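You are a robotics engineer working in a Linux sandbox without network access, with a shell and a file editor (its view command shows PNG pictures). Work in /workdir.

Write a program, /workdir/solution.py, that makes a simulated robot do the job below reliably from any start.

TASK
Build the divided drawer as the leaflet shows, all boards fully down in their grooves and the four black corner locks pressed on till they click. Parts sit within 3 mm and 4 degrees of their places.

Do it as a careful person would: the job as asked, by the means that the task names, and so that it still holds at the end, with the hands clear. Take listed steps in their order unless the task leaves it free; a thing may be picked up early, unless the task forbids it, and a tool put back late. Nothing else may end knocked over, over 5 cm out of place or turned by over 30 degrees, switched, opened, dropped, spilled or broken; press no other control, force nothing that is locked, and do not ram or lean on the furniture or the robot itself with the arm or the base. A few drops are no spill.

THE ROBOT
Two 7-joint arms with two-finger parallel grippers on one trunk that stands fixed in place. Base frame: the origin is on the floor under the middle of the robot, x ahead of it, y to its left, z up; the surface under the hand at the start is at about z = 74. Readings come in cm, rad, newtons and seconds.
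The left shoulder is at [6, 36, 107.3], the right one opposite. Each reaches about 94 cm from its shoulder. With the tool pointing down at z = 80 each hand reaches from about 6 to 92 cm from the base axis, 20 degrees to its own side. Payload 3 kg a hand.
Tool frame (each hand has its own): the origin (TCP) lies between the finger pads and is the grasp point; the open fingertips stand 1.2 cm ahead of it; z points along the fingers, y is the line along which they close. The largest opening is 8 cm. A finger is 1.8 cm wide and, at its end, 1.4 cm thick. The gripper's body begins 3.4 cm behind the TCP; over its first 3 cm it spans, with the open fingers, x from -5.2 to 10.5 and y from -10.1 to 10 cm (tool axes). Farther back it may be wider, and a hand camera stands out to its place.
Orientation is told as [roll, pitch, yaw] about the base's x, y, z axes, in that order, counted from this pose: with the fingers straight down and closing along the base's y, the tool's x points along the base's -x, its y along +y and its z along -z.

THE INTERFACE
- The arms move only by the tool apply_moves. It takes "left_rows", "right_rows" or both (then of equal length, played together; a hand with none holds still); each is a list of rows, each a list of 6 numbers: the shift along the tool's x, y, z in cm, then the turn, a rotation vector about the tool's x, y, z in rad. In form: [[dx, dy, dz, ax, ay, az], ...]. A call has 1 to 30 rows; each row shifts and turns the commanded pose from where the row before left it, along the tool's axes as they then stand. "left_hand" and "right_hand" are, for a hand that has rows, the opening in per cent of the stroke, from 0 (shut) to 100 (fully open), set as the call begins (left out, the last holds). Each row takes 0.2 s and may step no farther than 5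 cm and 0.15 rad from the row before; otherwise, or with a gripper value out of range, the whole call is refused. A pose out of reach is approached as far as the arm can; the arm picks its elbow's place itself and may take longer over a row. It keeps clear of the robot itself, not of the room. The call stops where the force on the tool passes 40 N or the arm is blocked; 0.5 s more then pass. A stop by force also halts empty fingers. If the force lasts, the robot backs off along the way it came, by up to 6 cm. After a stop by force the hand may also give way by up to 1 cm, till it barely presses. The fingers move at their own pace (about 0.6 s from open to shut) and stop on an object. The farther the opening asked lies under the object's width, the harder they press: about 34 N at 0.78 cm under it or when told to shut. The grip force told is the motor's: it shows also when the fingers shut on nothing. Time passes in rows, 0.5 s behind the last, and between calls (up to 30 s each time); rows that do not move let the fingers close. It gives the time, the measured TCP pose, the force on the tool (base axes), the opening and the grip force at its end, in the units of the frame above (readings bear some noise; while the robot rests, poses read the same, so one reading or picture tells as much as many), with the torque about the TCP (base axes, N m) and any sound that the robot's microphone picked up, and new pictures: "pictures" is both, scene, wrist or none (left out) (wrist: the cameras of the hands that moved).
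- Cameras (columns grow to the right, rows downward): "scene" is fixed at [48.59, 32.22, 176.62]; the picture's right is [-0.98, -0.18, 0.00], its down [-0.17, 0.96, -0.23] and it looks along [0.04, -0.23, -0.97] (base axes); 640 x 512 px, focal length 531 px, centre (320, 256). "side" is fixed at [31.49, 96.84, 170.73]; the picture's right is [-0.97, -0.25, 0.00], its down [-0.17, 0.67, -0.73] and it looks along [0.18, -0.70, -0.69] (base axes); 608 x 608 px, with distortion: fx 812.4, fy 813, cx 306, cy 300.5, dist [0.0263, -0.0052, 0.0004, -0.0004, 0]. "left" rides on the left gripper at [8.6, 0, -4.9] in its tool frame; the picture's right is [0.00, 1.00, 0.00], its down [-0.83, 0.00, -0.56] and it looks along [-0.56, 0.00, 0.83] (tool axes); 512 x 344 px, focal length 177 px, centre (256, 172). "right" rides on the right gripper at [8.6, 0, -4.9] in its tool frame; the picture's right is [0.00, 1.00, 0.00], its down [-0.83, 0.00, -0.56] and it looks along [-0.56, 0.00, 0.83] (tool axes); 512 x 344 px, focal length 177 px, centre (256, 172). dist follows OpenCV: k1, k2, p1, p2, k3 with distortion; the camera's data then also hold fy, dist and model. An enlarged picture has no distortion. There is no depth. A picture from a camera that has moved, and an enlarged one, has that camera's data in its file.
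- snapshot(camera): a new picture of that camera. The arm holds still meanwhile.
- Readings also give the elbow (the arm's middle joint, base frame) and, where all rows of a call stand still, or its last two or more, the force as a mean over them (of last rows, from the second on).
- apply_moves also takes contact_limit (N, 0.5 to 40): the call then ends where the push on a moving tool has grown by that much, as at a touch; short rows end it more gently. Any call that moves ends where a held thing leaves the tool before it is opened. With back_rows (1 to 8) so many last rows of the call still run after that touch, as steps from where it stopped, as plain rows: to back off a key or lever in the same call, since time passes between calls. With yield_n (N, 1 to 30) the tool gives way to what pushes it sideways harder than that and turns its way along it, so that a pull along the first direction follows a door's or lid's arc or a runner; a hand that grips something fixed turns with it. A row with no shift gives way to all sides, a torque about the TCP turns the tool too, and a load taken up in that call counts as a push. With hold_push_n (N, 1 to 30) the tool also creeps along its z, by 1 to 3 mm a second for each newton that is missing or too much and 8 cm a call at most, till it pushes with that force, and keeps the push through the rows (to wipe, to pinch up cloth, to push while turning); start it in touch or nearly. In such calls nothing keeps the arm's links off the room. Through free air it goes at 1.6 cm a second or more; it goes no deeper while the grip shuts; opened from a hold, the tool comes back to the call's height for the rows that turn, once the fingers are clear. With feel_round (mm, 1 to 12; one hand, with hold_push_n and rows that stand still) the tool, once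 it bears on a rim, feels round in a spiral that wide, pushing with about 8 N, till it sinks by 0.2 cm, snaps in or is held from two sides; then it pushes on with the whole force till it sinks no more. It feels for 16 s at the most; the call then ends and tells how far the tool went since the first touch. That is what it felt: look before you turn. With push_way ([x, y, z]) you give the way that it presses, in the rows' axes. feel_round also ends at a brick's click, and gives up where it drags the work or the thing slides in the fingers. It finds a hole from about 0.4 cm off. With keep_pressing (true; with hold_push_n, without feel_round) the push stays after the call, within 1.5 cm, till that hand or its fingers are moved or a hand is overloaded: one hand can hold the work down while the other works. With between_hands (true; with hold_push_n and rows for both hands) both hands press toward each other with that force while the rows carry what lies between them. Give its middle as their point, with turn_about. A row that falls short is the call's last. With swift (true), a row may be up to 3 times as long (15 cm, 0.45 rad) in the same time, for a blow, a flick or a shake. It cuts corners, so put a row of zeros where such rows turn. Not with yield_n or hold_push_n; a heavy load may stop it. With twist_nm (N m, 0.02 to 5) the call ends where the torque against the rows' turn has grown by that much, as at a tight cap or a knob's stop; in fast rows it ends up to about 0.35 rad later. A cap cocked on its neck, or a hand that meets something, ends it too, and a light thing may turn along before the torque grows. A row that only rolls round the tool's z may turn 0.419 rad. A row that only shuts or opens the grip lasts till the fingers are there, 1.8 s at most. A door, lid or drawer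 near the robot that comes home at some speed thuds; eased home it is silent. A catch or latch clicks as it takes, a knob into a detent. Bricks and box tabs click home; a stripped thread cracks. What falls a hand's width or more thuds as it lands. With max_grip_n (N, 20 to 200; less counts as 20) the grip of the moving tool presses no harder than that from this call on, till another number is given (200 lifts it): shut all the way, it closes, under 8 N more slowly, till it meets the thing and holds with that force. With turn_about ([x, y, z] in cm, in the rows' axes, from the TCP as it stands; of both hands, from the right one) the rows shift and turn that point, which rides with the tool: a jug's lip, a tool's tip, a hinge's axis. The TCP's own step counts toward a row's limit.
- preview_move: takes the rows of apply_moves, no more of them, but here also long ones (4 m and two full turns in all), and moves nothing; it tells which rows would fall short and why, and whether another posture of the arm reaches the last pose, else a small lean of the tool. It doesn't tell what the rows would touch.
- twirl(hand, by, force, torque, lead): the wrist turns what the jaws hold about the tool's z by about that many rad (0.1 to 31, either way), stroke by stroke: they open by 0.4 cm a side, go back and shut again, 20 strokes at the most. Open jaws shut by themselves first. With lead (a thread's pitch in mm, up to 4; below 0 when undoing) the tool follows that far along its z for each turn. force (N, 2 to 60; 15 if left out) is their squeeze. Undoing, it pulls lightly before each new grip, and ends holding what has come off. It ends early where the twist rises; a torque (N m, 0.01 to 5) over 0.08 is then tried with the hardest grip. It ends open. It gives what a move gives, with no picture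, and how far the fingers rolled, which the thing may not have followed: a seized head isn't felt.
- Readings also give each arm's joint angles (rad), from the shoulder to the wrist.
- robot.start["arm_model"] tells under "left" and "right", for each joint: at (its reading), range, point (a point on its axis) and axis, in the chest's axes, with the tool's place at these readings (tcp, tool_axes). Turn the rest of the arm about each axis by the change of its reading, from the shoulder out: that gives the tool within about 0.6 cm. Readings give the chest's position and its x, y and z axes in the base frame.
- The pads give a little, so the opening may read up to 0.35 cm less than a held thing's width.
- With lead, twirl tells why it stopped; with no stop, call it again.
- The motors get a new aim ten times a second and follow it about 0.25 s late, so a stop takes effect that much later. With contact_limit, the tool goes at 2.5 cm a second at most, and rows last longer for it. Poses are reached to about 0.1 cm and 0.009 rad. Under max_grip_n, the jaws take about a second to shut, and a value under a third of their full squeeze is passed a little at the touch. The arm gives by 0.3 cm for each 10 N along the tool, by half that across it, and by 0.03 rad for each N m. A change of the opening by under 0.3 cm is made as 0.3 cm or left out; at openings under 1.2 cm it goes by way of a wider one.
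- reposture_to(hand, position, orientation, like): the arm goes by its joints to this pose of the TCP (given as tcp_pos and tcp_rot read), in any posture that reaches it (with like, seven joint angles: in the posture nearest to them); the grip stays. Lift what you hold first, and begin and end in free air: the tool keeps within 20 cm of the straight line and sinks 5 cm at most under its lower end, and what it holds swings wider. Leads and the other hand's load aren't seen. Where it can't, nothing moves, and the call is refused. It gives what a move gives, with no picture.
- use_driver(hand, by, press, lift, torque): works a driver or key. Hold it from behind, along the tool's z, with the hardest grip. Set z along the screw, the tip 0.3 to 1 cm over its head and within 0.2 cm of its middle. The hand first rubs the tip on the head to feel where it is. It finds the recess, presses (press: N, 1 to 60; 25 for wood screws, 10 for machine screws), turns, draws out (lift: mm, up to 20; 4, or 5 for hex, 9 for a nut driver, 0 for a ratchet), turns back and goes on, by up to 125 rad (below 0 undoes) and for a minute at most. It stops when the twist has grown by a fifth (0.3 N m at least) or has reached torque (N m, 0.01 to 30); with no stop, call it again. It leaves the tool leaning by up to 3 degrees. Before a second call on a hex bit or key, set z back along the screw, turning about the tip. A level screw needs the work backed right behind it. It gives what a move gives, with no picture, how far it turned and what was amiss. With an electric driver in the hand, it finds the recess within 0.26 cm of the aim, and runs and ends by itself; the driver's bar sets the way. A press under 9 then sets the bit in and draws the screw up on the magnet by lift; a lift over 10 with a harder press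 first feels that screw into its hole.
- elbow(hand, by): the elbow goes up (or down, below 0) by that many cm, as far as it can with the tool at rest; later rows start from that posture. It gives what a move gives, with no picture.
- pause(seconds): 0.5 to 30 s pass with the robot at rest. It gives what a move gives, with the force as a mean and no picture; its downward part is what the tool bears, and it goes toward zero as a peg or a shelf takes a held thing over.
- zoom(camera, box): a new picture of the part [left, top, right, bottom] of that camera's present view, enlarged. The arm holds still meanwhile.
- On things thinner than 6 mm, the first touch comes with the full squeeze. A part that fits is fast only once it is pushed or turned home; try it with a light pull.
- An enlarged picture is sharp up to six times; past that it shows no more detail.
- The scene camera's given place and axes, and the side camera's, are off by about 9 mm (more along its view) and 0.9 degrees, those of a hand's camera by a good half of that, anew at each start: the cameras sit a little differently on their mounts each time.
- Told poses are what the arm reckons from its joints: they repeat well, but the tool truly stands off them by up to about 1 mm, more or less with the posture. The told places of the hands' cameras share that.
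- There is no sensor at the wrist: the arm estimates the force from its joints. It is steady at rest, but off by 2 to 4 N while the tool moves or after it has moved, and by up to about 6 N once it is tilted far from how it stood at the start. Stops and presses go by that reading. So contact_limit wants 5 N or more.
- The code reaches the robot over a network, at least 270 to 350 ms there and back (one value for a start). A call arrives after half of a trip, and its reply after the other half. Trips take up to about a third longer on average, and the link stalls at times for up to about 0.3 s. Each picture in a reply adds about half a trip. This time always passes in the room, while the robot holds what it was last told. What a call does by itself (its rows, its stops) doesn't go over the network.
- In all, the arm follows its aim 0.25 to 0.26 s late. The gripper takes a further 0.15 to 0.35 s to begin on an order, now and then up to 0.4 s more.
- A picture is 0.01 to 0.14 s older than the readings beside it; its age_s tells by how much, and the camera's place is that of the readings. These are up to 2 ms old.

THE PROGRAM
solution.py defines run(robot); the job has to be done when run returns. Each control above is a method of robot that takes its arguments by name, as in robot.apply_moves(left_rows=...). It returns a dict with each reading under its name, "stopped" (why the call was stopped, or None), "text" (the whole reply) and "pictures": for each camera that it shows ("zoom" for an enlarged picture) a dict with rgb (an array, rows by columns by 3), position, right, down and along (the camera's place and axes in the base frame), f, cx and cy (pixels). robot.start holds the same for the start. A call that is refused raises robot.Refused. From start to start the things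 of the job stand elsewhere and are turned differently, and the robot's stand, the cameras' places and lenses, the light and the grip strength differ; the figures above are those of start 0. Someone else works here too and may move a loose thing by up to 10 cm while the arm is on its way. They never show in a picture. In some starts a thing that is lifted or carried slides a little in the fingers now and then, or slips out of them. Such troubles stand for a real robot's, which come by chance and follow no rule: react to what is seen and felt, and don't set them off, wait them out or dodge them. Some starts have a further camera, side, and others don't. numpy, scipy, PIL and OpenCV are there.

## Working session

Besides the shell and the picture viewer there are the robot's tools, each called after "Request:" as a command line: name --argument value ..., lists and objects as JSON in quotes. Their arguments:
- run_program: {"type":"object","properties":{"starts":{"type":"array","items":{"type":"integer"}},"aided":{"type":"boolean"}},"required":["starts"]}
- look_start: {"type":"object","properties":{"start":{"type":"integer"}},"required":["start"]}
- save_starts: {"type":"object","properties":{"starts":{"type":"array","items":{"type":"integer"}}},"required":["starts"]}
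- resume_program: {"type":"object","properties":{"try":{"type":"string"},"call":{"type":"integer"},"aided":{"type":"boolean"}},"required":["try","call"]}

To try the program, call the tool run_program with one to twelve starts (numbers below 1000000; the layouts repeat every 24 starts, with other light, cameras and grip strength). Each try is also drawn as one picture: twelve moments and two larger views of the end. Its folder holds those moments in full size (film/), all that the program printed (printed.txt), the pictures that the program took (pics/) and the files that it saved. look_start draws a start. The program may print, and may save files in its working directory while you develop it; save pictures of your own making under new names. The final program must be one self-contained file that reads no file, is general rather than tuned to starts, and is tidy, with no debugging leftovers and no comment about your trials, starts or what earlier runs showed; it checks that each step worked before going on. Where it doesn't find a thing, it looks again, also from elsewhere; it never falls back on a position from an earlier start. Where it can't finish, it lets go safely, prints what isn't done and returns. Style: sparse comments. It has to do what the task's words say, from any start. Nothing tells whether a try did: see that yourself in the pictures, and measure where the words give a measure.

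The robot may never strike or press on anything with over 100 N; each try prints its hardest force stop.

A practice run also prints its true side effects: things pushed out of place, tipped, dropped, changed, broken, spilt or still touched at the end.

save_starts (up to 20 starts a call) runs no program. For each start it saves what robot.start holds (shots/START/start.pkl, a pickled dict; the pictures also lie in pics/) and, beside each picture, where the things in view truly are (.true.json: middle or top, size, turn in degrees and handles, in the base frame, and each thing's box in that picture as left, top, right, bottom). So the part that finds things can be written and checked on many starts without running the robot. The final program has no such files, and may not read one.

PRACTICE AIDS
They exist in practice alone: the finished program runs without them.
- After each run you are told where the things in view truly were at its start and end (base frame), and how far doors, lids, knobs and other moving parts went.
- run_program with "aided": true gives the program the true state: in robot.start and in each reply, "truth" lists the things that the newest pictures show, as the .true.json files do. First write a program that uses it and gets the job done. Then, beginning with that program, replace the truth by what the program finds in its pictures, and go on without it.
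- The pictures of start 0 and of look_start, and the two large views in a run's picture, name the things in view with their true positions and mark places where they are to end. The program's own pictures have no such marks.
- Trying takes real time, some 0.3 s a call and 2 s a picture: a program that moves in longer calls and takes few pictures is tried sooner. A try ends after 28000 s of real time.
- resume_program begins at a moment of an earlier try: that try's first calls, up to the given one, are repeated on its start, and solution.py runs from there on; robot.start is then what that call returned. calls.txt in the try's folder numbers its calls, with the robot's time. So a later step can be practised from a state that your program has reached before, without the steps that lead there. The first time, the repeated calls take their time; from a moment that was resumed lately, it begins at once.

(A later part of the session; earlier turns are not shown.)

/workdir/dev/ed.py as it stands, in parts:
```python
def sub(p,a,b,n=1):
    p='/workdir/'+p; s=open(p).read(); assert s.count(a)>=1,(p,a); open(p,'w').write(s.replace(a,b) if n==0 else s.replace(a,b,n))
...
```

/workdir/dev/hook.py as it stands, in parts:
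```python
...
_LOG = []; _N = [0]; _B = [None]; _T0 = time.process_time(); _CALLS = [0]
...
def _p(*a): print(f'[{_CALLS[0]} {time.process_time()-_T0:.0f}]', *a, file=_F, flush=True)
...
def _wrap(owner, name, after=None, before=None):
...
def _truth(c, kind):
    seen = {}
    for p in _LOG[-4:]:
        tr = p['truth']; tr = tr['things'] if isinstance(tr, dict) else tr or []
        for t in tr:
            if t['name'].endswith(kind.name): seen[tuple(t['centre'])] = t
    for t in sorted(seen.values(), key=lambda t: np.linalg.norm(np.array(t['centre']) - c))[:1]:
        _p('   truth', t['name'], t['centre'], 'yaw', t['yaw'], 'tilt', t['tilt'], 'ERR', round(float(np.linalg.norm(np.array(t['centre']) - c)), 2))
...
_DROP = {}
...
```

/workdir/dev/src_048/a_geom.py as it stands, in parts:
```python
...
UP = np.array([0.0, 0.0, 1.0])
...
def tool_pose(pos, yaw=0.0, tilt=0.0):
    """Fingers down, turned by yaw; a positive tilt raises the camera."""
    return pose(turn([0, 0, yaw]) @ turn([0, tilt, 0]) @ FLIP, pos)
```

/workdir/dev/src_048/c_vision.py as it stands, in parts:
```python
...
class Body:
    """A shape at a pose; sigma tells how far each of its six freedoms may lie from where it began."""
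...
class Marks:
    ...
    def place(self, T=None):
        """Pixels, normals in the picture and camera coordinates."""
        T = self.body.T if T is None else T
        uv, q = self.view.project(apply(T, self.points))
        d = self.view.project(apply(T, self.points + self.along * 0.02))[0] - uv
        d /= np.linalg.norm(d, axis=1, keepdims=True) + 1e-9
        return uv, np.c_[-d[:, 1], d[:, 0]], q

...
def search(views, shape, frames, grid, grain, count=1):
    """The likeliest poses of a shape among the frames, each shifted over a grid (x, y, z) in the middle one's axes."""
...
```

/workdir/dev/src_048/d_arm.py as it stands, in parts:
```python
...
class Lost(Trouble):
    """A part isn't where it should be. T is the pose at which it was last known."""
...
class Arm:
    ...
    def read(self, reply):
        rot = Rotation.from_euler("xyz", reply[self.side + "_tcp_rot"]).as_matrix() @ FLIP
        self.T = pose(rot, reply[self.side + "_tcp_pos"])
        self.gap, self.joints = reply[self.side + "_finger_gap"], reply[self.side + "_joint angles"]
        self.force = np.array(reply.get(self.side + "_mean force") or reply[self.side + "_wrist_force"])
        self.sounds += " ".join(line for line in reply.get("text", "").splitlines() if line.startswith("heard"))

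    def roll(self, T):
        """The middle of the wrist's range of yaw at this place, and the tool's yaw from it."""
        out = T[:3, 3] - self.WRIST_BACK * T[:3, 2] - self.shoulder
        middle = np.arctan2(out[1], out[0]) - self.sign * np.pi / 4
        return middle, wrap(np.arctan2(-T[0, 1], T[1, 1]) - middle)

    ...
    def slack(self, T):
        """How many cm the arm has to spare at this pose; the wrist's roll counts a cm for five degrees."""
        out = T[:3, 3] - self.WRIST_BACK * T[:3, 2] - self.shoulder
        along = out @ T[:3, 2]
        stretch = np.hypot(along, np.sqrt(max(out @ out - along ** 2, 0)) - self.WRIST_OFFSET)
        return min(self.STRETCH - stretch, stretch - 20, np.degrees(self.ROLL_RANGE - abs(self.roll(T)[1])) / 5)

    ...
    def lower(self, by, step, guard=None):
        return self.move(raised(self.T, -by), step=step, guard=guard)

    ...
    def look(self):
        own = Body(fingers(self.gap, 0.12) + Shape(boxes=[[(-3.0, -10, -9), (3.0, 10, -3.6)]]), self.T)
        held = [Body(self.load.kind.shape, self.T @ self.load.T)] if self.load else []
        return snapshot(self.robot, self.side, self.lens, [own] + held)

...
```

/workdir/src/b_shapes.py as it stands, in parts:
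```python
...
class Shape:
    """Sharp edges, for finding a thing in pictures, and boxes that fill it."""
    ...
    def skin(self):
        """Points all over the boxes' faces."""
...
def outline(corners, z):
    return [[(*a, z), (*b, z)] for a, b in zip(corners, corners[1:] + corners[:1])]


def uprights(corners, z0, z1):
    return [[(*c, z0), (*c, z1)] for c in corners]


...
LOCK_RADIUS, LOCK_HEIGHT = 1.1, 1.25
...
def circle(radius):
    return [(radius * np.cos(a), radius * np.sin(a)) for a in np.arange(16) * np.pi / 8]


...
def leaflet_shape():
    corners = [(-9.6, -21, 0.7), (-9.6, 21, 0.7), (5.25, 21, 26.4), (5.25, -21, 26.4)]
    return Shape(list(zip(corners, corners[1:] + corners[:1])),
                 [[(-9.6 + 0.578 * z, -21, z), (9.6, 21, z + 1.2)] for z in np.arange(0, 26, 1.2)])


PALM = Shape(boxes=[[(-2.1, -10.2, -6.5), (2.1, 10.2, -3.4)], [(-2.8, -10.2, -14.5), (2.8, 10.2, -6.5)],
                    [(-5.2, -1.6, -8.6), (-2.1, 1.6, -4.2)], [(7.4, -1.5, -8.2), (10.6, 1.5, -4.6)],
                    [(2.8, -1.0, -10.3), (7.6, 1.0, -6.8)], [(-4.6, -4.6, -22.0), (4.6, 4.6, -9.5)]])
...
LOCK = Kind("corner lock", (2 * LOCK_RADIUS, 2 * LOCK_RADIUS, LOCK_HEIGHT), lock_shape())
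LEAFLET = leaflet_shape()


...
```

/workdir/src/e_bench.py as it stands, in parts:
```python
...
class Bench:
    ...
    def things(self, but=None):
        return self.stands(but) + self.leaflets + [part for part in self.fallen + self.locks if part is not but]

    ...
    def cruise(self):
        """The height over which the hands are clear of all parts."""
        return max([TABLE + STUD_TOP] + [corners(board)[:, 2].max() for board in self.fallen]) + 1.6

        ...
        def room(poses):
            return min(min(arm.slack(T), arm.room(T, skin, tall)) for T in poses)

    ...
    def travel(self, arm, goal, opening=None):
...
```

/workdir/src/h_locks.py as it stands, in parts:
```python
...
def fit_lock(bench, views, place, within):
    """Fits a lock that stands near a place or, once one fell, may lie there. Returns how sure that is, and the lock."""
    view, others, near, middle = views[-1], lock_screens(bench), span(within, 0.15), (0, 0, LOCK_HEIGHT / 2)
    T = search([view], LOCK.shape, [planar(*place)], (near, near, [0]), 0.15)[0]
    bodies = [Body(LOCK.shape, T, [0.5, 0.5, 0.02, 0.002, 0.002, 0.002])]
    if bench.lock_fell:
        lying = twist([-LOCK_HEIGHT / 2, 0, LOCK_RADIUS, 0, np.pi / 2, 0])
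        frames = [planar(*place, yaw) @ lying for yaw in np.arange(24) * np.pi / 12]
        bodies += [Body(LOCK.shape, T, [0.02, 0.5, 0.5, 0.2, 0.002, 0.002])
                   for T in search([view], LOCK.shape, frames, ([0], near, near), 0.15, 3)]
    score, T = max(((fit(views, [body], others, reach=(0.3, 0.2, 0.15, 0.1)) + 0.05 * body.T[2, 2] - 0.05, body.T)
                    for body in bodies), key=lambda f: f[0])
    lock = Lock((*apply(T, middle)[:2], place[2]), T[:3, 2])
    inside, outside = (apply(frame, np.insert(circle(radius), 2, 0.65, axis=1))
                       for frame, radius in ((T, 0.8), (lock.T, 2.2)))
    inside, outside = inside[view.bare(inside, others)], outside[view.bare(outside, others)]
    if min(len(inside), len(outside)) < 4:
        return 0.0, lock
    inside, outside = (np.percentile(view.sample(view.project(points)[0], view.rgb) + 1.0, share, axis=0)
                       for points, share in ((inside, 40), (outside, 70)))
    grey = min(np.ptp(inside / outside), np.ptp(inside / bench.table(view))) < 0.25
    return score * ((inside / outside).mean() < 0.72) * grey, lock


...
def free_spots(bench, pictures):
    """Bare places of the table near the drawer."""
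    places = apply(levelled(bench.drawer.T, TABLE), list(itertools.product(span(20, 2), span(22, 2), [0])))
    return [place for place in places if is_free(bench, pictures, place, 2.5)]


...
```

```bash
cd /workdir; cat dev/hook.py; echo ------; cat dev/lockfall.py; echo ------; cat dev/drop.py; echo ------; cat dev/k10.py; echo -----; cat dev/k11.py; cat dev/build.sh dev/st.sh
```

```text
# ======================= dev hooks
import pickle, time, traceback, functools
from PIL import Image
np.set_printoptions(precision=3, suppress=True, linewidth=200)
_LOG = []; _N = [0]; _B = [None]; _T0 = time.process_time(); _CALLS = [0]
_F = open('trace.txt', 'w')
def _p(*a): print(f'[{_CALLS[0]} {time.process_time()-_T0:.0f}]', *a, file=_F, flush=True)
def _xy(T): return f'({T[0,3]:.2f},{T[1,3]:.2f},{T[2,3]:.2f},{np.degrees(heading(T)):.2f})'
def _draw(view, bodies, k=1):
    im = np.ascontiguousarray(cv2.resize(view.rgb, None, fx=k, fy=k, interpolation=cv2.INTER_CUBIC))
    for m in mark([view], bodies):
        uv = m.place()[0]; s = m.support(max(0.8, view.f / 600))
        for p, w in zip(uv, s):
            cv2.circle(im, (int(round((p[0] + .5) * k * 16 - 8)), int(round((p[1] + .5) * k * 16 - 8))), 16, (0, 255, 0) if w > .4 else (255, 0, 0), -1, cv2.LINE_AA, 4)
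    return im
def _save(tag, views, bodies):
    ims = [_draw(v, bodies) for v in views]; h = max(i.shape[0] for i in ims)
    Image.fromarray(np.hstack([np.pad(i, ((0, h - i.shape[0]), (0, 0), (0, 0))) for i in ims])).save(f'd{_N[0]:03d}_{tag}.jpg', quality=88)
    _p('pic', _N[0], tag); _N[0] += 1
def _wrap(owner, name, after=None, before=None):
    f = owner[name] if isinstance(owner, dict) else getattr(owner, name)
    def g(*a, **k):
        pre = before(*a, **k) if before else None
        r = f(*a, **k)
        if after:
            try: after(r, pre, *a, **k)
            except Exception: traceback.print_exc()
        return r
    if isinstance(owner, dict): owner[name] = g
    else: setattr(owner, name, g)
_G = globals(); _LAST = [None]
class _Rob:
    def __init__(s, r): s.r = r; s.start = r.start; s.Refused = r.Refused
    def __getattr__(s, n):
        def f(**k):
            _CALLS[0] += 1
            try: r = _LAST[0] = getattr(s.r, n)(**k)
            except s.Refused as e: _p('  ! REFUSED', n, e, [a.joints for a in _B[0].arms]); raise
            for c, p in (r.get('pictures') or {}).items():
                _LOG.append(dict(p, cam=k.get('camera', c), call=_CALLS[0], tool={a.side: (a.T.copy(), a.gap, a.lens.T.copy(), a.load and a.load.T.copy()) for a in _B[0].arms},
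                                 stands=[x.T for x in [_B[0].drawer, *_B[0].holders]], slens=_B[0].lens.T.copy(), truth=r.get('truth')))
            h = [l for l in r.get('text', '').splitlines() if l.startswith('heard')]
            if (r.get('stopped') and 'as was asked' not in r['stopped']) or h: _p('  !', n, r.get('stopped'), h, {x: r[x] for x in r if 'wrist_force' in x and x.split('_')[0] + '_rows' in k})
            return r
        return f
_wrap(Bench, '__init__', lambda r, p, s, robot: _B.__setitem__(0, s))
def _held(arm): return []
_wrap(Bench, 'find', lambda r, p, s, st, views=(): _p('find', st.name, _xy(st.T)))
_wrap(Bench, 'find_leaflets', lambda r, p, s, v: (_p('leaflets', [_xy(b.T) for b in s.leaflets]), _save('survey', v[:3], s.things())))
_wrap(Bench, 'ready', lambda r, p, s, arm: r and (_p('ready', arm.side, len(r), round(arm.lens.quality, 2), untwist(arm.lens.T), _xy(s.drawer.T)), _save('cal', r, s.stands())))
def _tr(r, p, s, arm, st, views):
    _p('track', st.name, r, untwist(inv(p) @ st.T), round(agreement(mark(views, [st], _held(arm) + s.stands(st))) / arm.lens.quality, 2)); _save('track', views[:2], s.stands())
_wrap(Bench, 'track', _tr, lambda s, arm, st, views: st.T.copy())
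_AL = [None]
def _miss(s):
    goal, held, L, lst = _AL[0]; e = apply(inv(goal @ held) @ s.T @ held, [(L / 2, 0, 0), (-L / 2, 0, 0)]) - [(L / 2, 0, 0), (-L / 2, 0, 0)]
    lst.append('%d/%d,%d' % tuple(np.rint(100 * np.array([e[0, 0], e[0, 1], e[1, 1]]))))
def _a0(s, goal, held, L, tol): _AL[0] = (goal, held, L, []); _miss(s)
def _a1(r, p, s, *a): _p('align', round(r, 2), ' '.join(_AL[0][3]), 'slack', round(s.slack(s.T), 1)); _AL[0] = None
_wrap(Arm, 'align', _a1, _a0)
def _mv(r, p, s, *a, **k):
    if _AL[0]: _miss(s)
    if k.get('guard') or k.get('step') == 0.15 or k.get('opening') == 0: _p('guarded', len(a) and round(a[-1][2, 3] - p[2, 3], 2), 'went', (s.T[:3, 3] - p[:3, 3]), 'z', s.T[2, 3], 'F', s.force, 'gap', s.gap, 'STOP' if r else '')
_wrap(Arm, 'move', _mv, lambda s, *a, **k: s.T.copy())
0 and _wrap(Arm, 'lower', lambda r, p, s, by, step, guard=None: guard and _p('lower', round(by, 2), 'went', (s.T[:3, 3] - p[:3, 3]), 'z', s.T[2, 3], 'F', s.force, 'gap', s.gap), lambda s, *a, **k: s.T.copy())
def _gb0(b, c): _p('PLAN', c.board[0].name, c.arm.side, c.stand.name, 'slot', c.board[1][:2, 3], 'hold', c.hold[:3, 3], 'tilt', round(float(np.arcsin(c.hold[2, 0])), 2), 'camx', round(c.hold[0, 0]), 'slack', round(c.arm.slack(c.pick), 1), round(c.arm.slack(c.put), 1), 'cost', round(c.cost, 1))
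_wrap(_G, 'grip_board', lambda r, p, b, c: _p('grip', None if r is None else r[:3, 3], 'gap', c.arm.gap), _gb0)
_wrap(_G, 'slide_drawer', lambda r, p, b, pull: _p('slid', pull, untwist(inv(b.drawer.home) @ b.drawer.T)))
def _ib(r, p, b, arm, kind, seat):
    _p('INSPECT', kind.name, 'down')
_LV = [None]
_wrap(Arm, 'look', lambda r, p, s: _LV.__setitem__(0, r))
_wrap(_G, 'inspect_board', _ib)
def _ga(r, p, load, views):
    d = apart(r, load.T, [(13, 0, 0), (-13, 0, 0)]); vs = [from_tool(v) for v in views]; b = [Body(load.kind.shape, r)]
    _p('gauge', len(views), round(d, 2), untwist(inv(load.T) @ r), round(agreement(mark(vs, b)), 2))
    if d > .3: _save('gauge', vs, b)
_wrap(_G, 'gauge_board', _ga)
_wrap(Bench, 'travel', lambda r, p, s, arm, *a, **k: abs(arm.joints[2]) > .6 and _p('joints', arm.side, arm.joints, arm.T[:3, 3]))
_wrap(Arm, 'straighten', lambda r, p, s: abs(p[2]) > 1.2 and _p('STRAIGHTEN', s.side, p, s.joints), lambda s: list(s.joints))
def _fl(r, p, b, views, place, within):
    _p('fit_lock', np.array(place), round(r[0], 2), _xy(r[1].T)); _save('lock', views, [r[1]])
_wrap(_G, 'fit_lock', _fl)
_wrap(_G, 'dark_spots', lambda r, p, b, v: _p('spots', v.camera, r[:10, :2].round(1).tolist()))
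_wrap(_G, 'easiest_fetch', lambda r, p, *a: _p('PLAN lock', *((r.arm.side, _xy(r.lock.T), 'grasp', _xy(r.grasp), 'tilt', round(float(np.arcsin(r.grasp[2, 0])), 2), 'stud', r.stud, _xy(r.put), 'slack', round(r.arm.slack(r.grasp), 1), round(r.arm.slack(r.put), 1), 'cost', round(r.cost, 1)) if r else ('none',))))
_wrap(_G, 'easiest_sweep', lambda r, p, b, pics: _p('RESCUE sweep', [_xy(l.T) for l in b.locks], *((r.arm.side, _hd(r.hold), _xy(r.put), r.stroke.round(1), round(r.cost, 1)) if r else ['NONE'])))
_wrap(_G, 'take_lock', lambda r, p, b, arm, *a: _p('take_lock', r, arm.gap))
_wrap(_G, 'press_lock', lambda r, p, b, arm, *a: _p('press_lock', r))
def _gl(r, p, load, views):
    vs = [from_tool(v) for v in views]; _p('gauge_lock', untwist(inv(load.T) @ r)[:3], round(agreement(mark(vs, [Body(LOCK.shape, r)])), 2))
    if r is not load.T: _save('gaugelock', vs, [Body(LOCK.shape, r)])
_wrap(_G, 'gauge_lock', _gl)
def _truth(c, kind):
    seen = {}
    for p in _LOG[-4:]:
        tr = p['truth']; tr = tr['things'] if isinstance(tr, dict) else tr or []
        for t in tr:
            if t['name'].endswith(kind.name): seen[tuple(t['centre'])] = t
    for t in sorted(seen.values(), key=lambda t: np.linalg.norm(np.array(t['centre']) - c))[:1]:
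        _p('   truth', t['name'], t['centre'], 'yaw', t['yaw'], 'tilt', t['tilt'], 'ERR', round(float(np.linalg.norm(np.array(t['centre']) - c)), 2))
_FP = []
def _fp(r, p, views, kind, known, screens, last, guesses, radius):
    c = np.mean(corners(Body(kind.whole, r[1])), 0)
    _p('fallen_pose', len(views), 'score', round(r[0], 1), c.round(1), 'yaw', round(np.degrees(heading(r[1]))), 'tilt', round(np.degrees(np.arccos(r[1][2, 2]))), 'pitch', round(np.degrees(np.arcsin(r[1][2, 0]))), 'last', last[:3, 3].round(1))
    _truth(c, kind); _save('fallen', views[-4:], [Body(kind.whole, r[1])])
    _FP.append(dict(views=[(v.rgb, v.f, v.cx, v.cy, v.T, [(b.shape.boxes, b.T) for b in v.blockers]) for v in views], kind=kind.name, known=[(b.shape.edges, b.shape.boxes, b.T) for b in known],
                    screens=[b.T for b in screens], last=last, guesses=guesses, radius=radius, result=r, truth=[p['truth'] for p in _LOG[-4:]], pic=_N[0] - 1))
    pickle.dump(_FP, open('fallen.pkl', 'wb'))
_wrap(_G, 'fallen_pose', _fp)
_wrap(_G, 'knocked', lambda r, p, v, h, part, o: r is not None and _p('KNOCKED', part[0].name, untwist(inv(h.T @ part[1]) @ r)))
def _hd(H): return 'hold %s z %s' % (H[:3, 3].round(1), H[:3, 2].round(2))
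def _state(b): return dict(stands=[(s.T, [(k.name, T) for k, T in s.parts]) for s in [b.drawer, *b.holders]], fallen=[(f.kind.name, f.T) for f in b.fallen], leaflets=[l.T for l in b.leaflets], loads=[a.load and (a.load.kind.name, a.load.T, a.gap) for a in b.arms])
def _er(r, p, b, boards, holds, limit=np.inf):
    if np.isfinite(limit): return
    pickle.dump(dict(_state(b), kind=boards[0].kind.name), open(f'state{_CALLS[0]}.pkl', 'wb'))
    _p('RESCUE', *((r.arm.side, _hd(r.hold), 'tool z', (r.board.T @ r.enter)[:3, 2].round(2), 'lean', r.leave is not r.enter and round(apart(r.leave, r.enter, (0, 0, 0)), 1), 'open', round(r.opening, 1), 'cost', round(r.cost, 1)) if r else ['NONE']))
_wrap(_G, 'easiest_rescue', _er)
_wrap(_G, 'easiest_drag', lambda r, p, *a: _p('RESCUE drag', *((r.arm.side, _xy(r.way[0]), 'press' if r.presses else 'push', (r.way[-1] - r.way[0])[:3, 3].round(1), round(r.cost, 1)) if r else ['NONE'])))
_wrap(_G, 'take_fallen', lambda r, p, b, x: (_p('taken', x.arm.gap, x.arm.force), _save('taken', [x.arm.look()], [Body(x.board.kind.whole, x.arm.T @ x.arm.load.T)])))
def _eh(r, p, b, g, t, seats):
    pickle.dump(dict(_state(b), seats=seats), open(f'state{_CALLS[0]}.pkl', 'wb'))
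    _p('HANDOVER', *((t.side, _hd(r.hold), 'at', _xy(r.T), 'z', r.give[:3, 2].round(2), r.take[:3, 2].round(2), 'cost', round(r.cost, 1)) if r else ['NONE']))
_wrap(_G, 'next_handover', _eh)
def _ho(r, p, b, x):
    _p('handed', x.taker.load is not None, 'gaps', x.giver.gap, x.taker.gap, 'moved', untwist(inv(p[0]) @ p[1].T), 'joints', x.giver.joints, x.taker.joints); _save('hand', [_LV[0]], [Body(p[1].kind.whole, x.give @ p[1].T)])
_wrap(_G, 'hand_over', _ho, lambda b, x: (x.giver.load.T.copy(), x.giver.load))
_wrap(Arm, 'reaches', lambda r, p, s, *a: r or _p('preview fails', _LAST[0].get('text')))
_wrap(Lost, '__init__', lambda r, p, s, kind, T: _p('LOST' if not _DROP.get('now') else 'DROPPED', kind.name, _xy(T), traceback.extract_stack()[-5].name, traceback.extract_stack()[-4].name))
_wrap(Stuck, '__init__', lambda r, p, s, *a: _p('STUCK', _LAST[0].get('text', '')[:300]))
_DROP = {}
_run = run
def run(robot):
    try: _run(_Rob(robot))
    except Exception: traceback.print_exc(file=__import__('sys').stdout)
    pickle.dump(_LOG, open('log.pkl', 'wb'))
    _p('END')
------

# ======================= how dropped locks land (aided)
import random
_RND = random.Random(1)
def build(*a): pass
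def slide_drawer(*a): pass
def with_room(bench, plan, easy): return plan()
def _locks(view_reply):
    tr = _LOG[-1]['truth']; tr = tr['things'] if isinstance(tr, dict) else tr or []
    return [t for t in tr if 'lock' in t['name']]
def fit_locks(bench):
    _RND.seed(str(bench.robot.start['left_tcp_pos']))
    pictures = find_locks(bench, 4)
    for n in range(9):
        spots = [p for p in free_spots(bench, pictures) if min(np.linalg.norm(a.shoulder - p) for a in bench.arms) < 72]
        if not bench.locks or not spots: break
        fetch = easiest_fetch(bench, pictures, [_RND.choice(STUDS)])
        if fetch is None: break
        arm = fetch.arm
        if not take_lock(bench, arm, fetch.lock, fetch.grasp): continue
        load = arm.load; here = (arm.T @ load.T)[:3, 3]
        spot = min(spots, key=lambda p: np.linalg.norm(p - here) + _RND.uniform(0, 6))
        goal = shifted(arm.T, np.r_[spot[:2], bench.cruise() + 1.6] - here)
        a = _RND.uniform(0, 6.28); d = np.array([np.cos(a), np.sin(a), 0]); v = _RND.choice([0, 1, 1])
        bench.travel(arm, shifted(goal, -d * 8 * v))
        rows = arm.rows([shifted(goal, d * 4 * v)], 3.0)
        arm.read(bench.robot.apply_moves(**{arm.side + '_rows': rows + [[0.0] * 6] * 2, arm.side + '_hand': 45}))
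        arm.load = None; arm.lower(-8, 3.0); bench.robot.pause(seconds=3); view = arm.look()
        near = sorted(_locks(None), key=lambda t: np.linalg.norm(np.array(t['centre']) - spot))
        near = [t for t in near if all(np.linalg.norm(np.array(t['centre'])[:2] - l.T[:2, 3]) > 1 for l in bench.locks)]
        _p('FELL', 'v', v, 'tilt', round(float(np.arcsin(fetch.grasp[2, 0])), 2), 'spot', spot.round(1), [(t['centre'], t['tilt']) for t in near[:1]])
        if near:
            z = zoom(bench.robot, view, np.array(near[0]['centre']), 5.0); Image.fromarray(z.rgb).save(f'fell{n}.png')
            if near[0]['tilt'] < 10 and near[0]['centre'][2] < 74.8: bench.locks.append(Body(LOCK.shape, planar(*near[0]['centre'][:2], TABLE)))
------

# ======================= deliberate drops
import random
_RND = random.Random()
_ins = insert_board
def insert_board(bench, arm, seat, in_doubt):
    n = len(bench.drawer.parts)
    if 'plan' not in _DROP:
        _RND.seed(str(bench.robot.start['left_tcp_pos']) + SALT); _DROP['plan'] = set(_RND.sample(AMONG, NDROP))
    if n in _DROP['plan'] and not in_doubt:
        _DROP['plan'].discard(n)
        goal = bench.drawer.T @ levelled(seat, HOVER) @ inv(arm.load.T); bench.use(arm)
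        way = bench.route(arm, arm.T, goal, arm.skin())[1]; load = arm.load
        rows = arm.rows(way, 3.0); k = min(len(rows), _RND.randint(2, len(rows) + 1)); more = _RND.randint(0, 3)
        if MODE == 'gap':
            rows = arm.rows(way, 1.0); ys = [abs((inv(bench.drawer.T) @ T @ load.T)[1, 3]) for T in arm.steps([arm.T, *way], 1.0)]
            lim = _RND.uniform(15, 19.5); k = max(6, next(i for i, y in enumerate(ys) if y < lim)); more = 0
        for i in range(0, k, 30): arm.read(bench.robot.apply_moves(**{arm.side + '_rows': rows[i:min(k, i + 30)]}))
        arm.read(bench.robot.apply_moves(**{arm.side + '_rows': rows[k:k + more] + [[0.0] * 6], arm.side + '_hand': 100 * (arm.gap + 1.0) / 8}))
        arm.load = None; arm.lower(-3, 1.5); arm.move(opening=0); _p('drop at', k, 'of', len(rows)); _DROP['now'] = 1
        try: raise Lost(load.kind, raised(arm.T, -3) @ load.T)
        finally: _DROP['now'] = 0
    return _ins(bench, arm, seat, in_doubt)
def fit_locks(bench): pass
SALT, NDROP, MODE, AMONG = 'c', 3, 'route', [0, 1, 2, 3, 4, 5, 6, 7]
------
import sys; A = sys.argv[1:]; __name__ = 'lib'
exec(open('dev/r1.py').read())
src = open('src/h_locks.py').read(); a = src.index('def shows_hole'); exec(src[a:src.index('def examine_lock')].replace(' > 0.3\n', '\n'))
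for d in A:
    L = pickle.load(open(d + '/log.pkl', 'rb')); s = int(d.split('start')[1]); r = O(); r.start = pickle.load(open(f'shots/{s % 24}/start.pkl', 'rb')); b = Bench(r); b.lock_fell = True; out = []
    for i, p in enumerate(L):
        if 'zoom' not in str(L[i].get('cam')) and p['f'] < 450 or p['f'] < 450 or L[i - 1]['f'] > 450 and p['cam'] != 'scene' and 0: continue
        if p['cam'] == 'scene' and p['f'] < 1500: continue
        cam = p['cam']; lens = Lens(1, 1); lens.T = p['slens'] if cam == 'scene' else p['tool'][cam][2]
        if cam != 'scene' and p['tool'][cam][3] is not None: continue
        for st, T in zip([b.drawer, *b.holders], p['stands']): st.T = T
        v = View(p, lens); tr = p['truth']; tr = tr['things'] if isinstance(tr, dict) else tr or []
        for t in tr:
            c = np.array(t['centre'])
            if 'lock' not in t['name'] or c[2] > 76 or np.linalg.norm(v.project(c)[0] - (v.width / 2, v.height / 2)) > 70: continue
            b.table_colour = np.median(v.rgb.reshape(-1, 3), axis=0) + 1
            sc, lock = fit_lock(b, [v], np.r_[c[:2] + (.3, -.2), 74], 1.0); face = lock.top * np.sign(lock.top @ (v.T[:3, 3] - c))
            out.append('%s%d:%s%.2f e%.1f h%.2f' % (cam[0], t['tilt'], 'S' if lock.top[2] < .5 else 'U', sc, np.linalg.norm(lock.place[:2] - c[:2]), shows_hole(v, lock, face)))
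    print(d[-3:], ' | '.join(out))
-----
import sys; A = sys.argv[1:]; __name__ = 'lib'
exec(open('dev/r1.py').read())
L = pickle.load(open('runs/045_start150/log.pkl', 'rb')); tiles = []
for p in L:
    if p['f'] < 450 or p['cam'] == 'scene': continue
    lens = Lens(1, 1); lens.T = p['tool'][p['cam']][2]; v = View(p, lens); tr = p['truth']; tr = tr['things'] if isinstance(tr, dict) else tr or []
    for t in tr:
        c = np.array(t['centre'])
        if 'lock' not in t['name'] or t['tilt'] != 90 or np.linalg.norm(v.project(c)[0] - (v.width / 2, v.height / 2)) > 70: continue
        for shape in (LOCK.shape, Shape(outline(circle(1.1), 0) + outline(circle(1.1), 1.12) + outline(circle(.98), 1.25) + uprights([(0, 1.1), (0, -1.1)], 0, 1.1), LOCK.shape.boxes), Shape(outline(circle(1.1), 0) + outline(circle(1.0), 1.25) + uprights([(0, 1.1), (0, -1.1)], 0, 1.1), LOCK.shape.boxes)):
            near = span(1, .15); lying = twist([-LOCK_HEIGHT / 2, 0, LOCK_RADIUS, 0, np.pi / 2, 0]); frames = [planar(*c[:2], 74, yaw) @ lying for yaw in np.arange(24) * np.pi / 12]
            bodies = [Body(shape, T, [0.02, 0.5, 0.5, 0.2, 0.002, 0.002]) for T in search([v], shape, frames, ([0], near, near), 0.15, 3)]
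            sc = [fit([v], [b], reach=(0.3, 0.2, 0.15, 0.1)) for b in bodies]; b = bodies[int(np.argmax(sc))]; print(np.round(sc, 2), b.T[:3, 2])
            k = 3; u = v.project(c)[0].round().astype(int); im = cv2.resize((255 * (v.rgb[u[1] - 70:u[1] + 70, u[0] - 70:u[0] + 70, ::-1] / 255.) ** .6).astype('uint8'), None, fx=k, fy=k, interpolation=cv2.INTER_CUBIC)
            m = Marks(v, b)
            for q, w in zip(m.place()[0], m.support(1.4)): cv2.circle(im, tuple(np.int32((q - u + 70.5) * k)), 2, (0, 255, 0) if w > .4 else (0, 0, 255), -1)
            tiles.append(im)
cv2.imwrite('pics/a.png', np.vstack([np.hstack(tiles[i:i + 3]) for i in range(0, len(tiles), 3)]))
#!/bin/bash
cd /workdir; cat src/*.py > dev/sol.py; cp dev/sol.py solution.py; for f in "$@"; do cat dev/$f >> solution.py; done; python3 -m py_compile solution.py && wc -l solution.py
#!/bin/bash
# one line per run, and unusual lines
for d in "$@"; do t=$d/trace.txt; echo "== $d boards_tries=$(grep -c 'gauge 6' $t) stops=$(grep -c 'STOP' $t) $(tail -1 $t) $(cat $d/printed.txt | head -3)"
grep -E "LOST|STUCK|KNOCKED|RESCUE|HANDOVER|STRAIGHTEN|REFUSED|  ! |press_lock False|take_lock False|track [a-z]+ False|grip None" $t | grep -v "None \['heard: snap'\]" | sed -E 's/^\[([0-9]+) [0-9]+\]/\1/; s/ +/ /g; s/joints.*//' | cut -c1-170
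awk '/ gauge [0-9]/{ if ($5>0.3) print "   ",$0}' $t; done
```

```bash
cd /workdir; cat dev/ed.py; python3 - <<'E'
exec(open('dev/ed.py').read())
sub('src/b_shapes.py', '''LEAFLET = leaflet_shape()
''', '''LYING_LOCK = Shape(outline(circle(LOCK_RADIUS), 0) + outline(circle(LOCK_RADIUS - 0.1), LOCK_HEIGHT)
                   + uprights([(0, LOCK_RADIUS), (0, -LOCK_RADIUS)], 0, LOCK_HEIGHT - 0.15), LOCK.shape.boxes)
LEAFLET = leaflet_shape()
''')
sub('src/h_locks.py', '''        bodies += [Body(LOCK.shape, T, [0.02, 0.5, 0.5, 0.2, 0.002, 0.002])
                   for T in search([view], LOCK.shape, frames, ([0], near, near), 0.15, 3)]''', '''        bodies += [Body(LYING_LOCK, T, [0.02, 0.5, 0.5, 0.2, 0.002, 0.002])
                   for T in search([view], LYING_LOCK, frames, ([0], near, near), 0.15, 3)]''')
E
dev/build.sh; python3 dev/k10.py runs/045_start150 runs/045_start151 runs/046_start305; grep -h FELL runs/045*/trace.txt | cut -c1-150
```

```text
def sub(p,a,b,n=1):
    p='/workdir/'+p; s=open(p).read(); assert s.count(a)>=1,(p,a); open(p,'w').write(s.replace(a,b) if n==0 else s.replace(a,b,n))
def cut(p,a,z,b):
    p='/workdir/'+p; s=open(p).read(); i=s.index(a); j=s.index(z,i) if z else len(s); open(p,'w').write(s[:i]+b+s[j:])
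2490 solution.py
150 s0:U0.65 e0.2 h0.00 | s0:U0.61 e0.1 h0.00 | r0:U0.46 e0.1 h0.03 | r0:U0.55 e0.1 h0.07 | r0:U0.50 e0.1 h0.05 | r0:U0.57 e0.1 h0.06 | r0:U0.53 e0.1 h0.04 | r0:U0.52 e0.1 h0.04 | r0:U0.56 e0.1 h0.03 | r0:U0.60 e0.0 h0.02 | r0:U0.59 e0.1 h0.04 | r90:S0.49 e0.2 h0.36 | r0:U0.52 e0.1 h0.04 | r0:U0.42 e0.1 h0.08 | r0:U0.51 e0.2 h0.25 | r0:U0.53 e0.2 h0.04 | r0:U0.54 e0.1 h0.10 | r0:U0.44 e0.1 h0.02 | r0:U0.49 e0.0 h0.01 | r0:U0.46 e0.0 h0.10 | r90:S0.37 e0.1 h0.05
151 s0:U0.68 e0.2 h0.09 | s0:U0.63 e0.1 h0.18 | s0:U0.63 e0.1 h0.16 | s0:U0.64 e0.1 h0.22 | r0:U0.61 e0.1 h0.04 | r0:U0.56 e0.0 h0.04 | r0:U0.63 e0.1 h0.01 | r0:U0.62 e0.1 h0.02 | r0:U0.63 e0.1 h0.01 | r180:U0.54 e0.1 h0.34 | r0:U0.58 e0.1 h0.03 | r0:U0.58 e0.1 h0.06 | r0:U0.52 e0.1 h0.02 | r180:U0.59 e0.0 h0.41 | l0:U0.52 e0.1 h0.13 | l180:U0.54 e0.1 h0.40 | r0:U0.50 e0.1 h0.04 | r180:U0.55 e0.1 h0.44
305 s0:U0.62 e0.1 h0.00 | s0:U0.59 e0.1 h0.14 | s0:U0.63 e0.0 h0.14 | s0:U0.60 e0.1 h0.13 | l0:U0.34 e0.1 h0.11 | l0:U0.47 e0.1 h0.11 | r0:U0.47 e0.1 h0.10 | s0:U0.61 e0.0 h0.17 | s0:U0.63 e0.1 h0.00 | r0:U0.53 e0.1 h0.10 | r0:U0.49 e0.0 h0.18
[35 41] FELL v 0 tilt 0.35 spot [ 29.4 -35.3  74. ] [([29.7, -35.3, 74.6], 0)]
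[48 51] FELL v 1 tilt 0.55 spot [ 31.4 -39.3  74. ] [([32.3, -41.9, 74.6], 0)]
[64 62] FELL v 1 tilt 0.55 spot [ 65.4 -49.3  74. ] [([63.6, -47.7, 74.6], 0)]
[77 73] FELL v 1 tilt 0.2 spot [ 65.4 -39.3  74. ] [([65.9, -36.1, 74.6], 0)]
[90 85] FELL v 0 tilt -0.2 spot [ 65.4 -41.3  74. ] [([66.0, -43.5, 75.1], 90)]
[107 93] FELL v 1 tilt 0.72 spot [ 29.4 -37.3  74. ] [([31.9, -55.6, 74.6], 0)]
[124 101] FELL v 1 tilt -0.2 spot [ 29.4 -49.3  74. ] [([29.0, -45.2, 74.6], 0)]
[141 108] FELL v 0 tilt 0.35 spot [ 29.4 -49.3  74. ] [([29.5, -49.4, 74.6], 0)]
[154 115] FELL v 1 tilt 0.35 spot [ 29.4 -53.3  74. ] [([34.9, -52.9, 75.1], 90)]
[42 46] FELL v 0 tilt 0.0 spot [ 65.5 -19.3  74. ] [([66.2, -9.1, 74.6], 0)]
[55 61] FELL v 1 tilt -0.2 spot [ 65.5 -19.3  74. ] [([65.2, -20.8, 74.6], 0)]
[68 75] FELL v 0 tilt 0.0 spot [ 31.5 -11.4  74. ] [([32.7, -9.7, 74.6], 180)]
[81 85] FELL v 1 tilt 0.2 spot [ 29.5 -21.4  74. ] [([29.5, -16.4, 74.6], 0)]
[95 97] FELL v 1 tilt 0.35 spot [ 31.5 -11.4  74. ] [([32.7, -9.7, 74.6], 180)]
[120 109] FELL v 0 tilt 0.45 spot [ 29.5 -21.4  74. ] [([33.0, -19.8, 74.6], 180)]
[137 115] FELL v 1 tilt 0.8 spot [ 29.6 -23.4  74. ] [([33.0, -19.8, 74.6], 180)]
[37 43] FELL v 1 tilt 0.2 spot [ 55.2 -10.4  74. ] [([59.1, -7.2, 75.4], 0)]
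```

```bash
cd /workdir; cat > dev/lockdrop.py <<'E'

# ======================= deliberate lock drops (aided): repeated till one doesn't land upright
import random
_RND = random.Random()
_press = press_lock
_fl0 = find_locks
_PICS = [None]
def find_locks(bench, wanted):
    _PICS[0] = _fl0(bench, wanted); return _PICS[0]
def _locks():
    tr = _LOG[-1]['truth']; tr = tr['things'] if isinstance(tr, dict) else tr or []
    return [t for t in tr if 'lock' in t['name']]
def press_lock(bench, arm, stud, put):
    if 'left' not in _DROP:
        _RND.seed(str(bench.robot.start['left_tcp_pos']) + SALT); _DROP['left'] = 4; _DROP['skip'] = _RND.randint(0, 3)
    _DROP['skip'] -= 1
    if _DROP['skip'] < 0 and _DROP['left'] > 0:
        _DROP['left'] -= 1
        load = arm.load; here = (arm.T @ load.T)[:3, 3]
        spots = [p for p in free_spots(bench, _PICS[0]) if np.linalg.norm(arm.shoulder - p) < 78] or [here]
        spot = min(spots, key=lambda p: np.linalg.norm(p - here) + _RND.uniform(0, 8))
        tilt = np.arcsin(arm.T[2, 0]); goals = []
        for t in (-0.6, -0.4, 0.8, 1.0):
            for yaw in np.arange(12) * np.pi / 6:
                g = tool_pose(np.r_[spot[:2], bench.cruise() + 2.5], yaw, t)
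                if arm.slack(g) > 2 and arm.room(g, PALM.skin(), bench.things()) > 2: goals.append((_RND.uniform(0, .5) - abs(t - np.arctan2(arm.T[2, 0], -arm.T[2, 2])) + .1 * abs(arm.roll(g)[1]), g))
        if goals:
            bench.travel(arm, min(goals, key=lambda g: g[0])[1]); T = arm.T @ load.T
            arm.read(bench.robot.apply_moves(**{arm.side + '_rows': [[0.0] * 6] * 4, arm.side + '_hand': 45}))
            arm.load = None; arm.lower(-8, 3.0); bench.robot.pause(seconds=3); arm.look()
            near = sorted(_locks(), key=lambda t: np.linalg.norm(np.array(t['centre']) - spot))
            _p('FELL', 'spot', spot.round(1), 'lean', round(float(np.degrees(np.arccos(T[2, 2])))), [(t['centre'], t['tilt']) for t in near[:2]])
            if any(t['tilt'] > 45 for t in near): _DROP['left'] = 0
            _DROP['now'] = 1
            try: raise Lost(LOCK, T)
            finally: _DROP['now'] = 0
    return _press(bench, arm, stud, put)
_wrap(_G, 'examine_lock', lambda r, p, b, l: (_p('EXAMINE', l.place.round(1), l.top.round(2), '->', r.top.round(2)), _truth(r.place + .7 * UP, LOCK)))
_wrap(_G, 'easiest_turn', lambda r, p, b, pics, l: _p('TURN', *((r.arm.side, 'tilts', round(float(np.arctan2(r.grasp[2, 0], -r.grasp[2, 2])), 2), round(float(np.arctan2(r.put[2, 0], -r.put[2, 2])), 2), 'put', r.put[:3, 3].round(1), 'cost', round(r.cost, 1)) if r else ['NONE'])))
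SALT = 'a'
E
dev/build.sh hook.py lockdrop.py
```

```text
2668 solution.py
```

Request:
run_program --starts '[153,154,155,156]' --aided true

```text
start 153: the program ran to its end; ended at 2179 s after 1264 calls; force stops 15, the hardest at 60 N; side effects: wj lock0 on the floor; wj holder l is still touched; picture: runs/049_start153/film.png
truly, at the start (base frame, cm): drawer front middle [50.0, 0.0, 77.6], turned -180.0 degrees; drawer back middle [50.0, -5.6, 77.2], turned -180.0 degrees; long divider middle [50.0, -9.3, 76.8], turned 0.0 degrees; long divider middle [50.0, -12.7, 76.8], turned 0.0 degrees; long divider middle [47.2, -50.4, 76.8], turned -5.0 degrees; short divider middle [46.8, -53.9, 76.8], turned -5.0 degrees; short divider middle [46.5, -57.4, 76.8], turned -5.0 degrees; short divider middle [46.2, -60.9, 76.8], turned -5.0 degrees; corner lock middle [30.5, -57.9, 74.6], turned -129.0 degrees; corner lock middle [40.3, -66.8, 74.6], turned -87.0 degrees; corner lock middle [65.7, -47.3, 74.6], turned 14.0 degrees; corner lock middle [54.0, -67.0, 74.6], turned 105.0 degrees; wide board holder middle [50.0, -6.8, 74.9], turned -90.0 degrees; narrow board holder middle [46.7, -55.6, 74.9], turned -95.0 degrees; drawer base middle [48.2, -31.4, 77.4], turned -90.0 degrees; blue valve middle [58.0, -73.5, 76.7], turned -90.0 degrees
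truly, at the end (base frame, cm): drawer front middle [30.6, -31.3, 77.1], turned -90.0 degrees; drawer back middle [55.7, -31.3, 77.5], turned -90.0 degrees; long divider middle [43.8, -31.3, 77.1], turned 90.0 degrees; long divider middle [38.2, -31.3, 77.1], turned 90.0 degrees; long divider middle [49.4, -31.3, 77.1], turned 90.0 degrees; short divider middle [43.8, -24.7, 77.1], turned 0.0 degrees; short divider middle [43.8, -37.9, 77.1], turned 0.0 degrees; short divider middle [43.8, -31.3, 77.1], turned 0.0 degrees; corner lock middle [16.3, -62.0, 1.1], turned -52.0 degrees; corner lock middle [55.6, -45.3, 80.9], turned 71.0 degrees; corner lock middle [55.6, -17.3, 80.9], turned -33.0 degrees; corner lock middle [33.0, -45.1, 80.9], turned -39.0 degrees
truly, parts that move: jack crank turns from 0 (shut) to 5400 (open) degrees: -0 at the start, -0 to -0 on the way, -0 at the end
Not done: no hand can bring a lock to its stud. Parts not fitted: {'corner lock': 1}

start 154: the program ran to its end; ended at 448 s after 165 calls; force stops 0; side effects: none; picture: runs/049_start154/film.png
truly, at the start (base frame, cm): drawer front middle [53.9, 30.2, 77.6], turned -178.0 degrees; drawer back middle [54.1, 24.6, 77.2], turned -178.0 degrees; long divider middle [54.3, 20.9, 76.8], turned 2.0 degrees; long divider middle [54.4, 17.5, 76.8], turned 2.0 degrees; long divider middle [54.0, -24.1, 76.8], turned -2.0 degrees; short divider middle [53.9, -27.6, 76.8], turned -2.0 degrees; short divider middle [53.8, -31.1, 76.8], turned -2.0 degrees; short divider middle [53.6, -34.6, 76.8], turned -2.0 degrees; corner lock middle [41.0, -20.1, 74.6], turned -139.0 degrees; corner lock middle [37.7, -31.9, 74.6], turned -121.0 degrees; corner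 lock middle [73.6, -35.6, 74.6], turned 41.0 degrees; corner lock middle [67.0, -19.2, 74.6], turned -87.0 degrees; wide board holder middle [54.2, 23.4, 74.9], turned -88.0 degrees; narrow board holder middle [53.8, -29.4, 74.9], turned -92.0 degrees; blue valve middle [68.0, -43.5, 76.7], turned -90.0 degrees; drawer base middle [58.2, -1.4, 77.4], turned -90.0 degrees
truly, at the end (base frame, cm): drawer front middle [44.4, -1.4, 77.1], turned -90.0 degrees; drawer back middle [69.3, -1.4, 77.5], turned -90.0 degrees; long divider middle [57.4, -1.4, 77.1], turned 90.0 degrees; long divider middle [51.8, -1.4, 77.1], turned -90.0 degrees; long divider middle [63.0, -1.4, 77.1], turned -90.0 degrees; short divider middle [57.4, -8.0, 77.1], turned 0.0 degrees; short divider middle [53.8, -31.1, 76.8], turned -2.0 degrees; short divider middle [53.6, -34.6, 76.8], turned -2.0 degrees; corner lock middle [41.0, -20.1, 74.6], turned -139.0 degrees; corner lock middle [37.7, -31.9, 74.6], turned -121.0 degrees; corner lock middle [73.6, -35.6, 74.6], turned 41.0 degrees; corner lock middle [67.0, -19.2, 74.6], turned -87.0 degrees
Not done: no hand can bring the short divider to its place. Parts not fitted: {'short divider': 2, 'corner lock': 4}

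start 155: the program ran to its end; ended at 995 s after 422 calls; force stops 0; side effects: none; picture: runs/049_start155/film.png
truly, at the start (base frame, cm): drawer front middle [36.6, 36.4, 77.6], turned -134.0 degrees; drawer back middle [40.7, 32.5, 77.2], turned -134.0 degrees; long divider middle [43.4, 30.0, 76.8], turned 46.0 degrees; long divider middle [45.8, 27.6, 76.8], turned 46.0 degrees; long divider middle [71.4, -0.5, 76.8], turned 49.0 degrees; short divider middle [74.0, -2.7, 76.8], turned 49.0 degrees; short divider middle [76.7, -5.0, 76.8], turned 49.0 degrees; short divider middle [79.3, -7.3, 76.8], turned 49.0 degrees; corner lock middle [64.0, -15.5, 74.6], turned -151.0 degrees; corner lock middle [87.1, 18.8, 74.6], turned -2.0 degrees; corner lock middle [84.8, -9.8, 74.6], turned -45.0 degrees; corner lock middle [71.4, -24.4, 74.6], turned 140.0 degrees; wide board holder middle [41.6, 31.7, 74.9], turned -44.0 degrees; drawer base middle [59.9, 15.5, 77.4], turned -45.0 degrees; drawer leaflet middle [75.4, 44.0, 87.3], turned -58.0 degrees; narrow board holder middle [75.4, -3.9, 74.9], turned -41.0 degrees
truly, at the end (base frame, cm): drawer front middle [49.7, 5.6, 77.1], turned -46.0 degrees; drawer back middle [67.8, 22.8, 77.5], turned -46.0 degrees; long divider middle [59.2, 14.7, 77.1], turned 134.0 degrees; long divider middle [55.1, 10.8, 77.1], turned -46.0 degrees; long divider middle [63.2, 18.5, 77.1], turned 134.0 degrees; short divider middle [63.7, 9.9, 77.1], turned 44.0 degrees; short divider middle [59.2, 14.6, 77.1], turned 43.0 degrees; short divider middle [54.6, 19.4, 77.1], turned 44.0 degrees; corner lock middle [77.4, 12.6, 80.9], turned 27.0 degrees; corner lock middle [60.9, -2.8,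 80.9], turned 28.0 degrees; corner lock middle [41.8, 17.2, 80.9], turned -95.0 degrees; corner lock middle [58.1, 32.9, 80.9], turned -89.0 degrees; jack crank middle [20.4, 77.0, 72.5], turned to -0.0 degrees (shut 0.0, open 5400.0); jack table middle [30.4, 87.0, 75.0], slid to -0.0 (shut 0.0, open 30.0)
truly, parts that move: jack crank turns from 0 (shut) to 5400 (open) degrees: -0 at the start, -0 to -0 on the way, -0 at the end; jack table slides from 0 (shut) to 300 (open) mm: -0 at the start, -0 to -0 on the way, -0 at the end
The front slipped out of the left hand.

start 156: the program ran to its end; ended at 841 s after 333 calls; force stops 0; side effects: wj lock3 on the floor; picture: runs/049_start156/film.png
truly, at the start (base frame, cm): drawer front middle [73.2, 35.9, 77.6], turned 178.0 degrees; drawer back middle [73.0, 30.2, 77.2], turned 178.0 degrees; long divider middle [72.9, 26.5, 76.8], turned -2.0 degrees; long divider middle [72.8, 23.1, 76.8], turned -2.0 degrees; long divider middle [69.3, -18.5, 76.8], turned 6.0 degrees; short divider middle [69.7, -22.0, 76.8], turned 6.0 degrees; short divider middle [70.1, -25.5, 76.8], turned 6.0 degrees; short divider middle [70.5, -29.0, 76.8], turned 6.0 degrees; corner lock middle [56.7, -4.2, 74.6], turned -129.0 degrees; corner lock middle [54.2, -24.6, 74.6], turned -76.0 degrees; corner lock middle [55.1, -10.5, 74.6], turned -130.0 degrees; corner lock middle [87.6, -28.9, 74.6], turned 125.0 degrees; narrow board holder middle [69.9, -23.8, 74.9], turned -84.0 degrees; blue valve middle [83.0, -38.5, 76.7], turned -90.0 degrees; wide board holder middle [73.0, 29.0, 74.9], turned -92.0 degrees; drawer base middle [73.3, 3.6, 77.4], turned -90.0 degrees
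truly, at the end (base frame, cm): drawer front middle [59.1, 3.8, 77.1], turned -90.0 degrees; drawer back middle [84.0, 3.8, 77.5], turned -90.0 degrees; long divider middle [72.2, 3.8, 77.1], turned -90.0 degrees; long divider middle [66.6, 3.8, 77.1], turned -90.0 degrees; long divider middle [77.8, 3.8, 77.1], turned -90.0 degrees; short divider middle [72.2, -2.8, 77.1], turned 0.0 degrees; short divider middle [72.2, 3.8, 77.1], turned 0.0 degrees; short divider middle [72.1, 10.4, 77.1], turned 0.0 degrees; corner lock middle [61.4, 17.6, 80.9], turned -134.0 degrees; corner lock middle [84.0, -10.2, 80.9], turned 56.0 degrees; corner lock middle [84.0, 17.8, 80.9], turned 173.0 degrees; corner lock middle [94.0, 17.0, 1.1], turned -21.0 degrees
Not done: no hand can bring a lock to its stud. Parts not fitted: {'corner lock': 1}
```

```bash
cd /workdir; dev/st.sh runs/049_start154; tail -40 runs/049_start154/trace.txt | cut -c1-220
```

```text
== runs/049_start154 boards_tries=0 stops=6 [165 124] END Not done: no hand can bring the short divider to its place. Parts not fitted: {'short divider': 2, 'corner lock': 4}
[109 55] guarded -2.85 went [ 0.04  0.06 -2.88] z 82.62 F [ 0.99 -0.19  1.6 ] gap 0.6 
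[111 57] gauge 2 0.06 [ 0.001 -0.032  0.026  0.002 -0.001  0.002] 0.66
[112 57] guarded -4.77 went [ 0.   -0.05 -4.16] z 78.46 F [ 0.4 -0.2  1.7] gap 0.6 STOP
[116 57] INSPECT long divider down
[116 58] PLAN long divider right holder slot [0.   5.25] hold [ 4.7  -0.    3.55] tilt 0.2 camx 1 slack 9.0 13.7 cost 1.9
[122 59] track holder True [ 0.051  0.002  0.078  0.001 -0.001  0.001] 1.07
[122 59] pic 12 track
[123 59] align 0.33 3/-3,-1 slack 9.0
[124 59] guarded -2.97 went [ 0.    0.02 -2.89] z 78.22 F [-1.41  1.36  0.24] gap 1.28 
[125 59] guarded 0 went [ 0.   -0.01  0.02] z 78.24 F [-1.58  1.34  0.57] gap 0.6 
[125 59] grip [-5.367  0.     2.629] gap 0.6
[129 60] gauge 2 0.08 [ 0.018  0.016 -0.027  0.001 -0.    -0.004] 0.72
[130 60] joints right [1.112, 0.754, -0.675, 1.752, 0.349, 0.901, -1.255] [62.92 -6.21 84.96]
[132 61] gauge 2 0.08 [ 0.034  0.032  0.01   0.    -0.001 -0.003] 0.75
[132 61] track drawer True [ 0.195 -0.114  0.045 -0.001  0.001 -0.003] 1.01
[132 61] pic 13 track
[134 61] align 0.98 9/-12,-32 -2/-9,6 -2/-8,7 slack 14.7
[135 61] guarded -2.8 went [ 0.02  0.03 -2.75] z 82.74 F [-1.52  1.21 -0.64] gap 0.6 
[137 62] gauge 2 0.02 [-0.005 -0.002 -0.002  0.     0.001 -0.001] 0.75
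[138 62] guarded -4.85 went [ 0.04  0.03 -4.17] z 78.57 F [-1.   1.3  1.2] gap 0.6 STOP
[142 62] INSPECT long divider down
[142 69] PLAN short divider right holder slot [0.   1.75] hold [-3.3  0.   3.1] tilt 0.2 camx -1 slack 21.4 18.1 cost 2.7
[143 69] joints right [1.26, 0.468, -1.045, 2.377, 0.63, 0.836, -0.237] [ 50.67 -27.54  84.68]
[144 69] track holder True [-0.035 -0.006 -0.043 -0.    -0.001 -0.001] 1.05
[144 69] pic 14 track
[145 69] align 0.39 -6/-4,-2 slack 21.1
[146 69] guarded -2.98 went [-0.03 -0.01 -2.97] z 77.65 F [-1.37  0.28  0.43] gap 1.3 
[147 69] guarded 0 went [0.   0.01 0.  ] z 77.65 F [-1.53  0.27  0.58] gap 0.6 
[147 69] grip [-3.825  0.     2.397] gap 0.6
[151 70] gauge 2 0.07 [ 0.016  0.03   0.011 -0.     0.    -0.003] 0.76
[152 70] joints right [1.304, 0.658, -0.853, 2.005, 0.712, 1.005, 0.035] [54.34 -8.07 84.67]
[154 71] gauge 2 0.08 [ 0.013 -0.039  0.017  0.     0.001 -0.003] 0.78
[154 72] track drawer True [-0.003  0.051 -0.016 -0.004 -0.004 -0.002] 0.88
[154 72] pic 15 track
[156 72] align 0.99 29/-3,2 -2/-9,0 -5/-1,-8 slack 18.2
[157 72] guarded -3.11 went [ 0.05  0.05 -3.11] z 82.2 F [-1.62  0.19  0.42] gap 0.6 
[159 73] gauge 2 0.04 [-0.013  0.018  0.022 -0.     0.001 -0.001] 0.8
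[160 73] guarded -4.8 went [ 0.01 -0.01 -4.2 ] z 78.0 F [-1.  -0.1  0.8] gap 0.6 STOP
[164 73] INSPECT short divider down
[165 124] END
```

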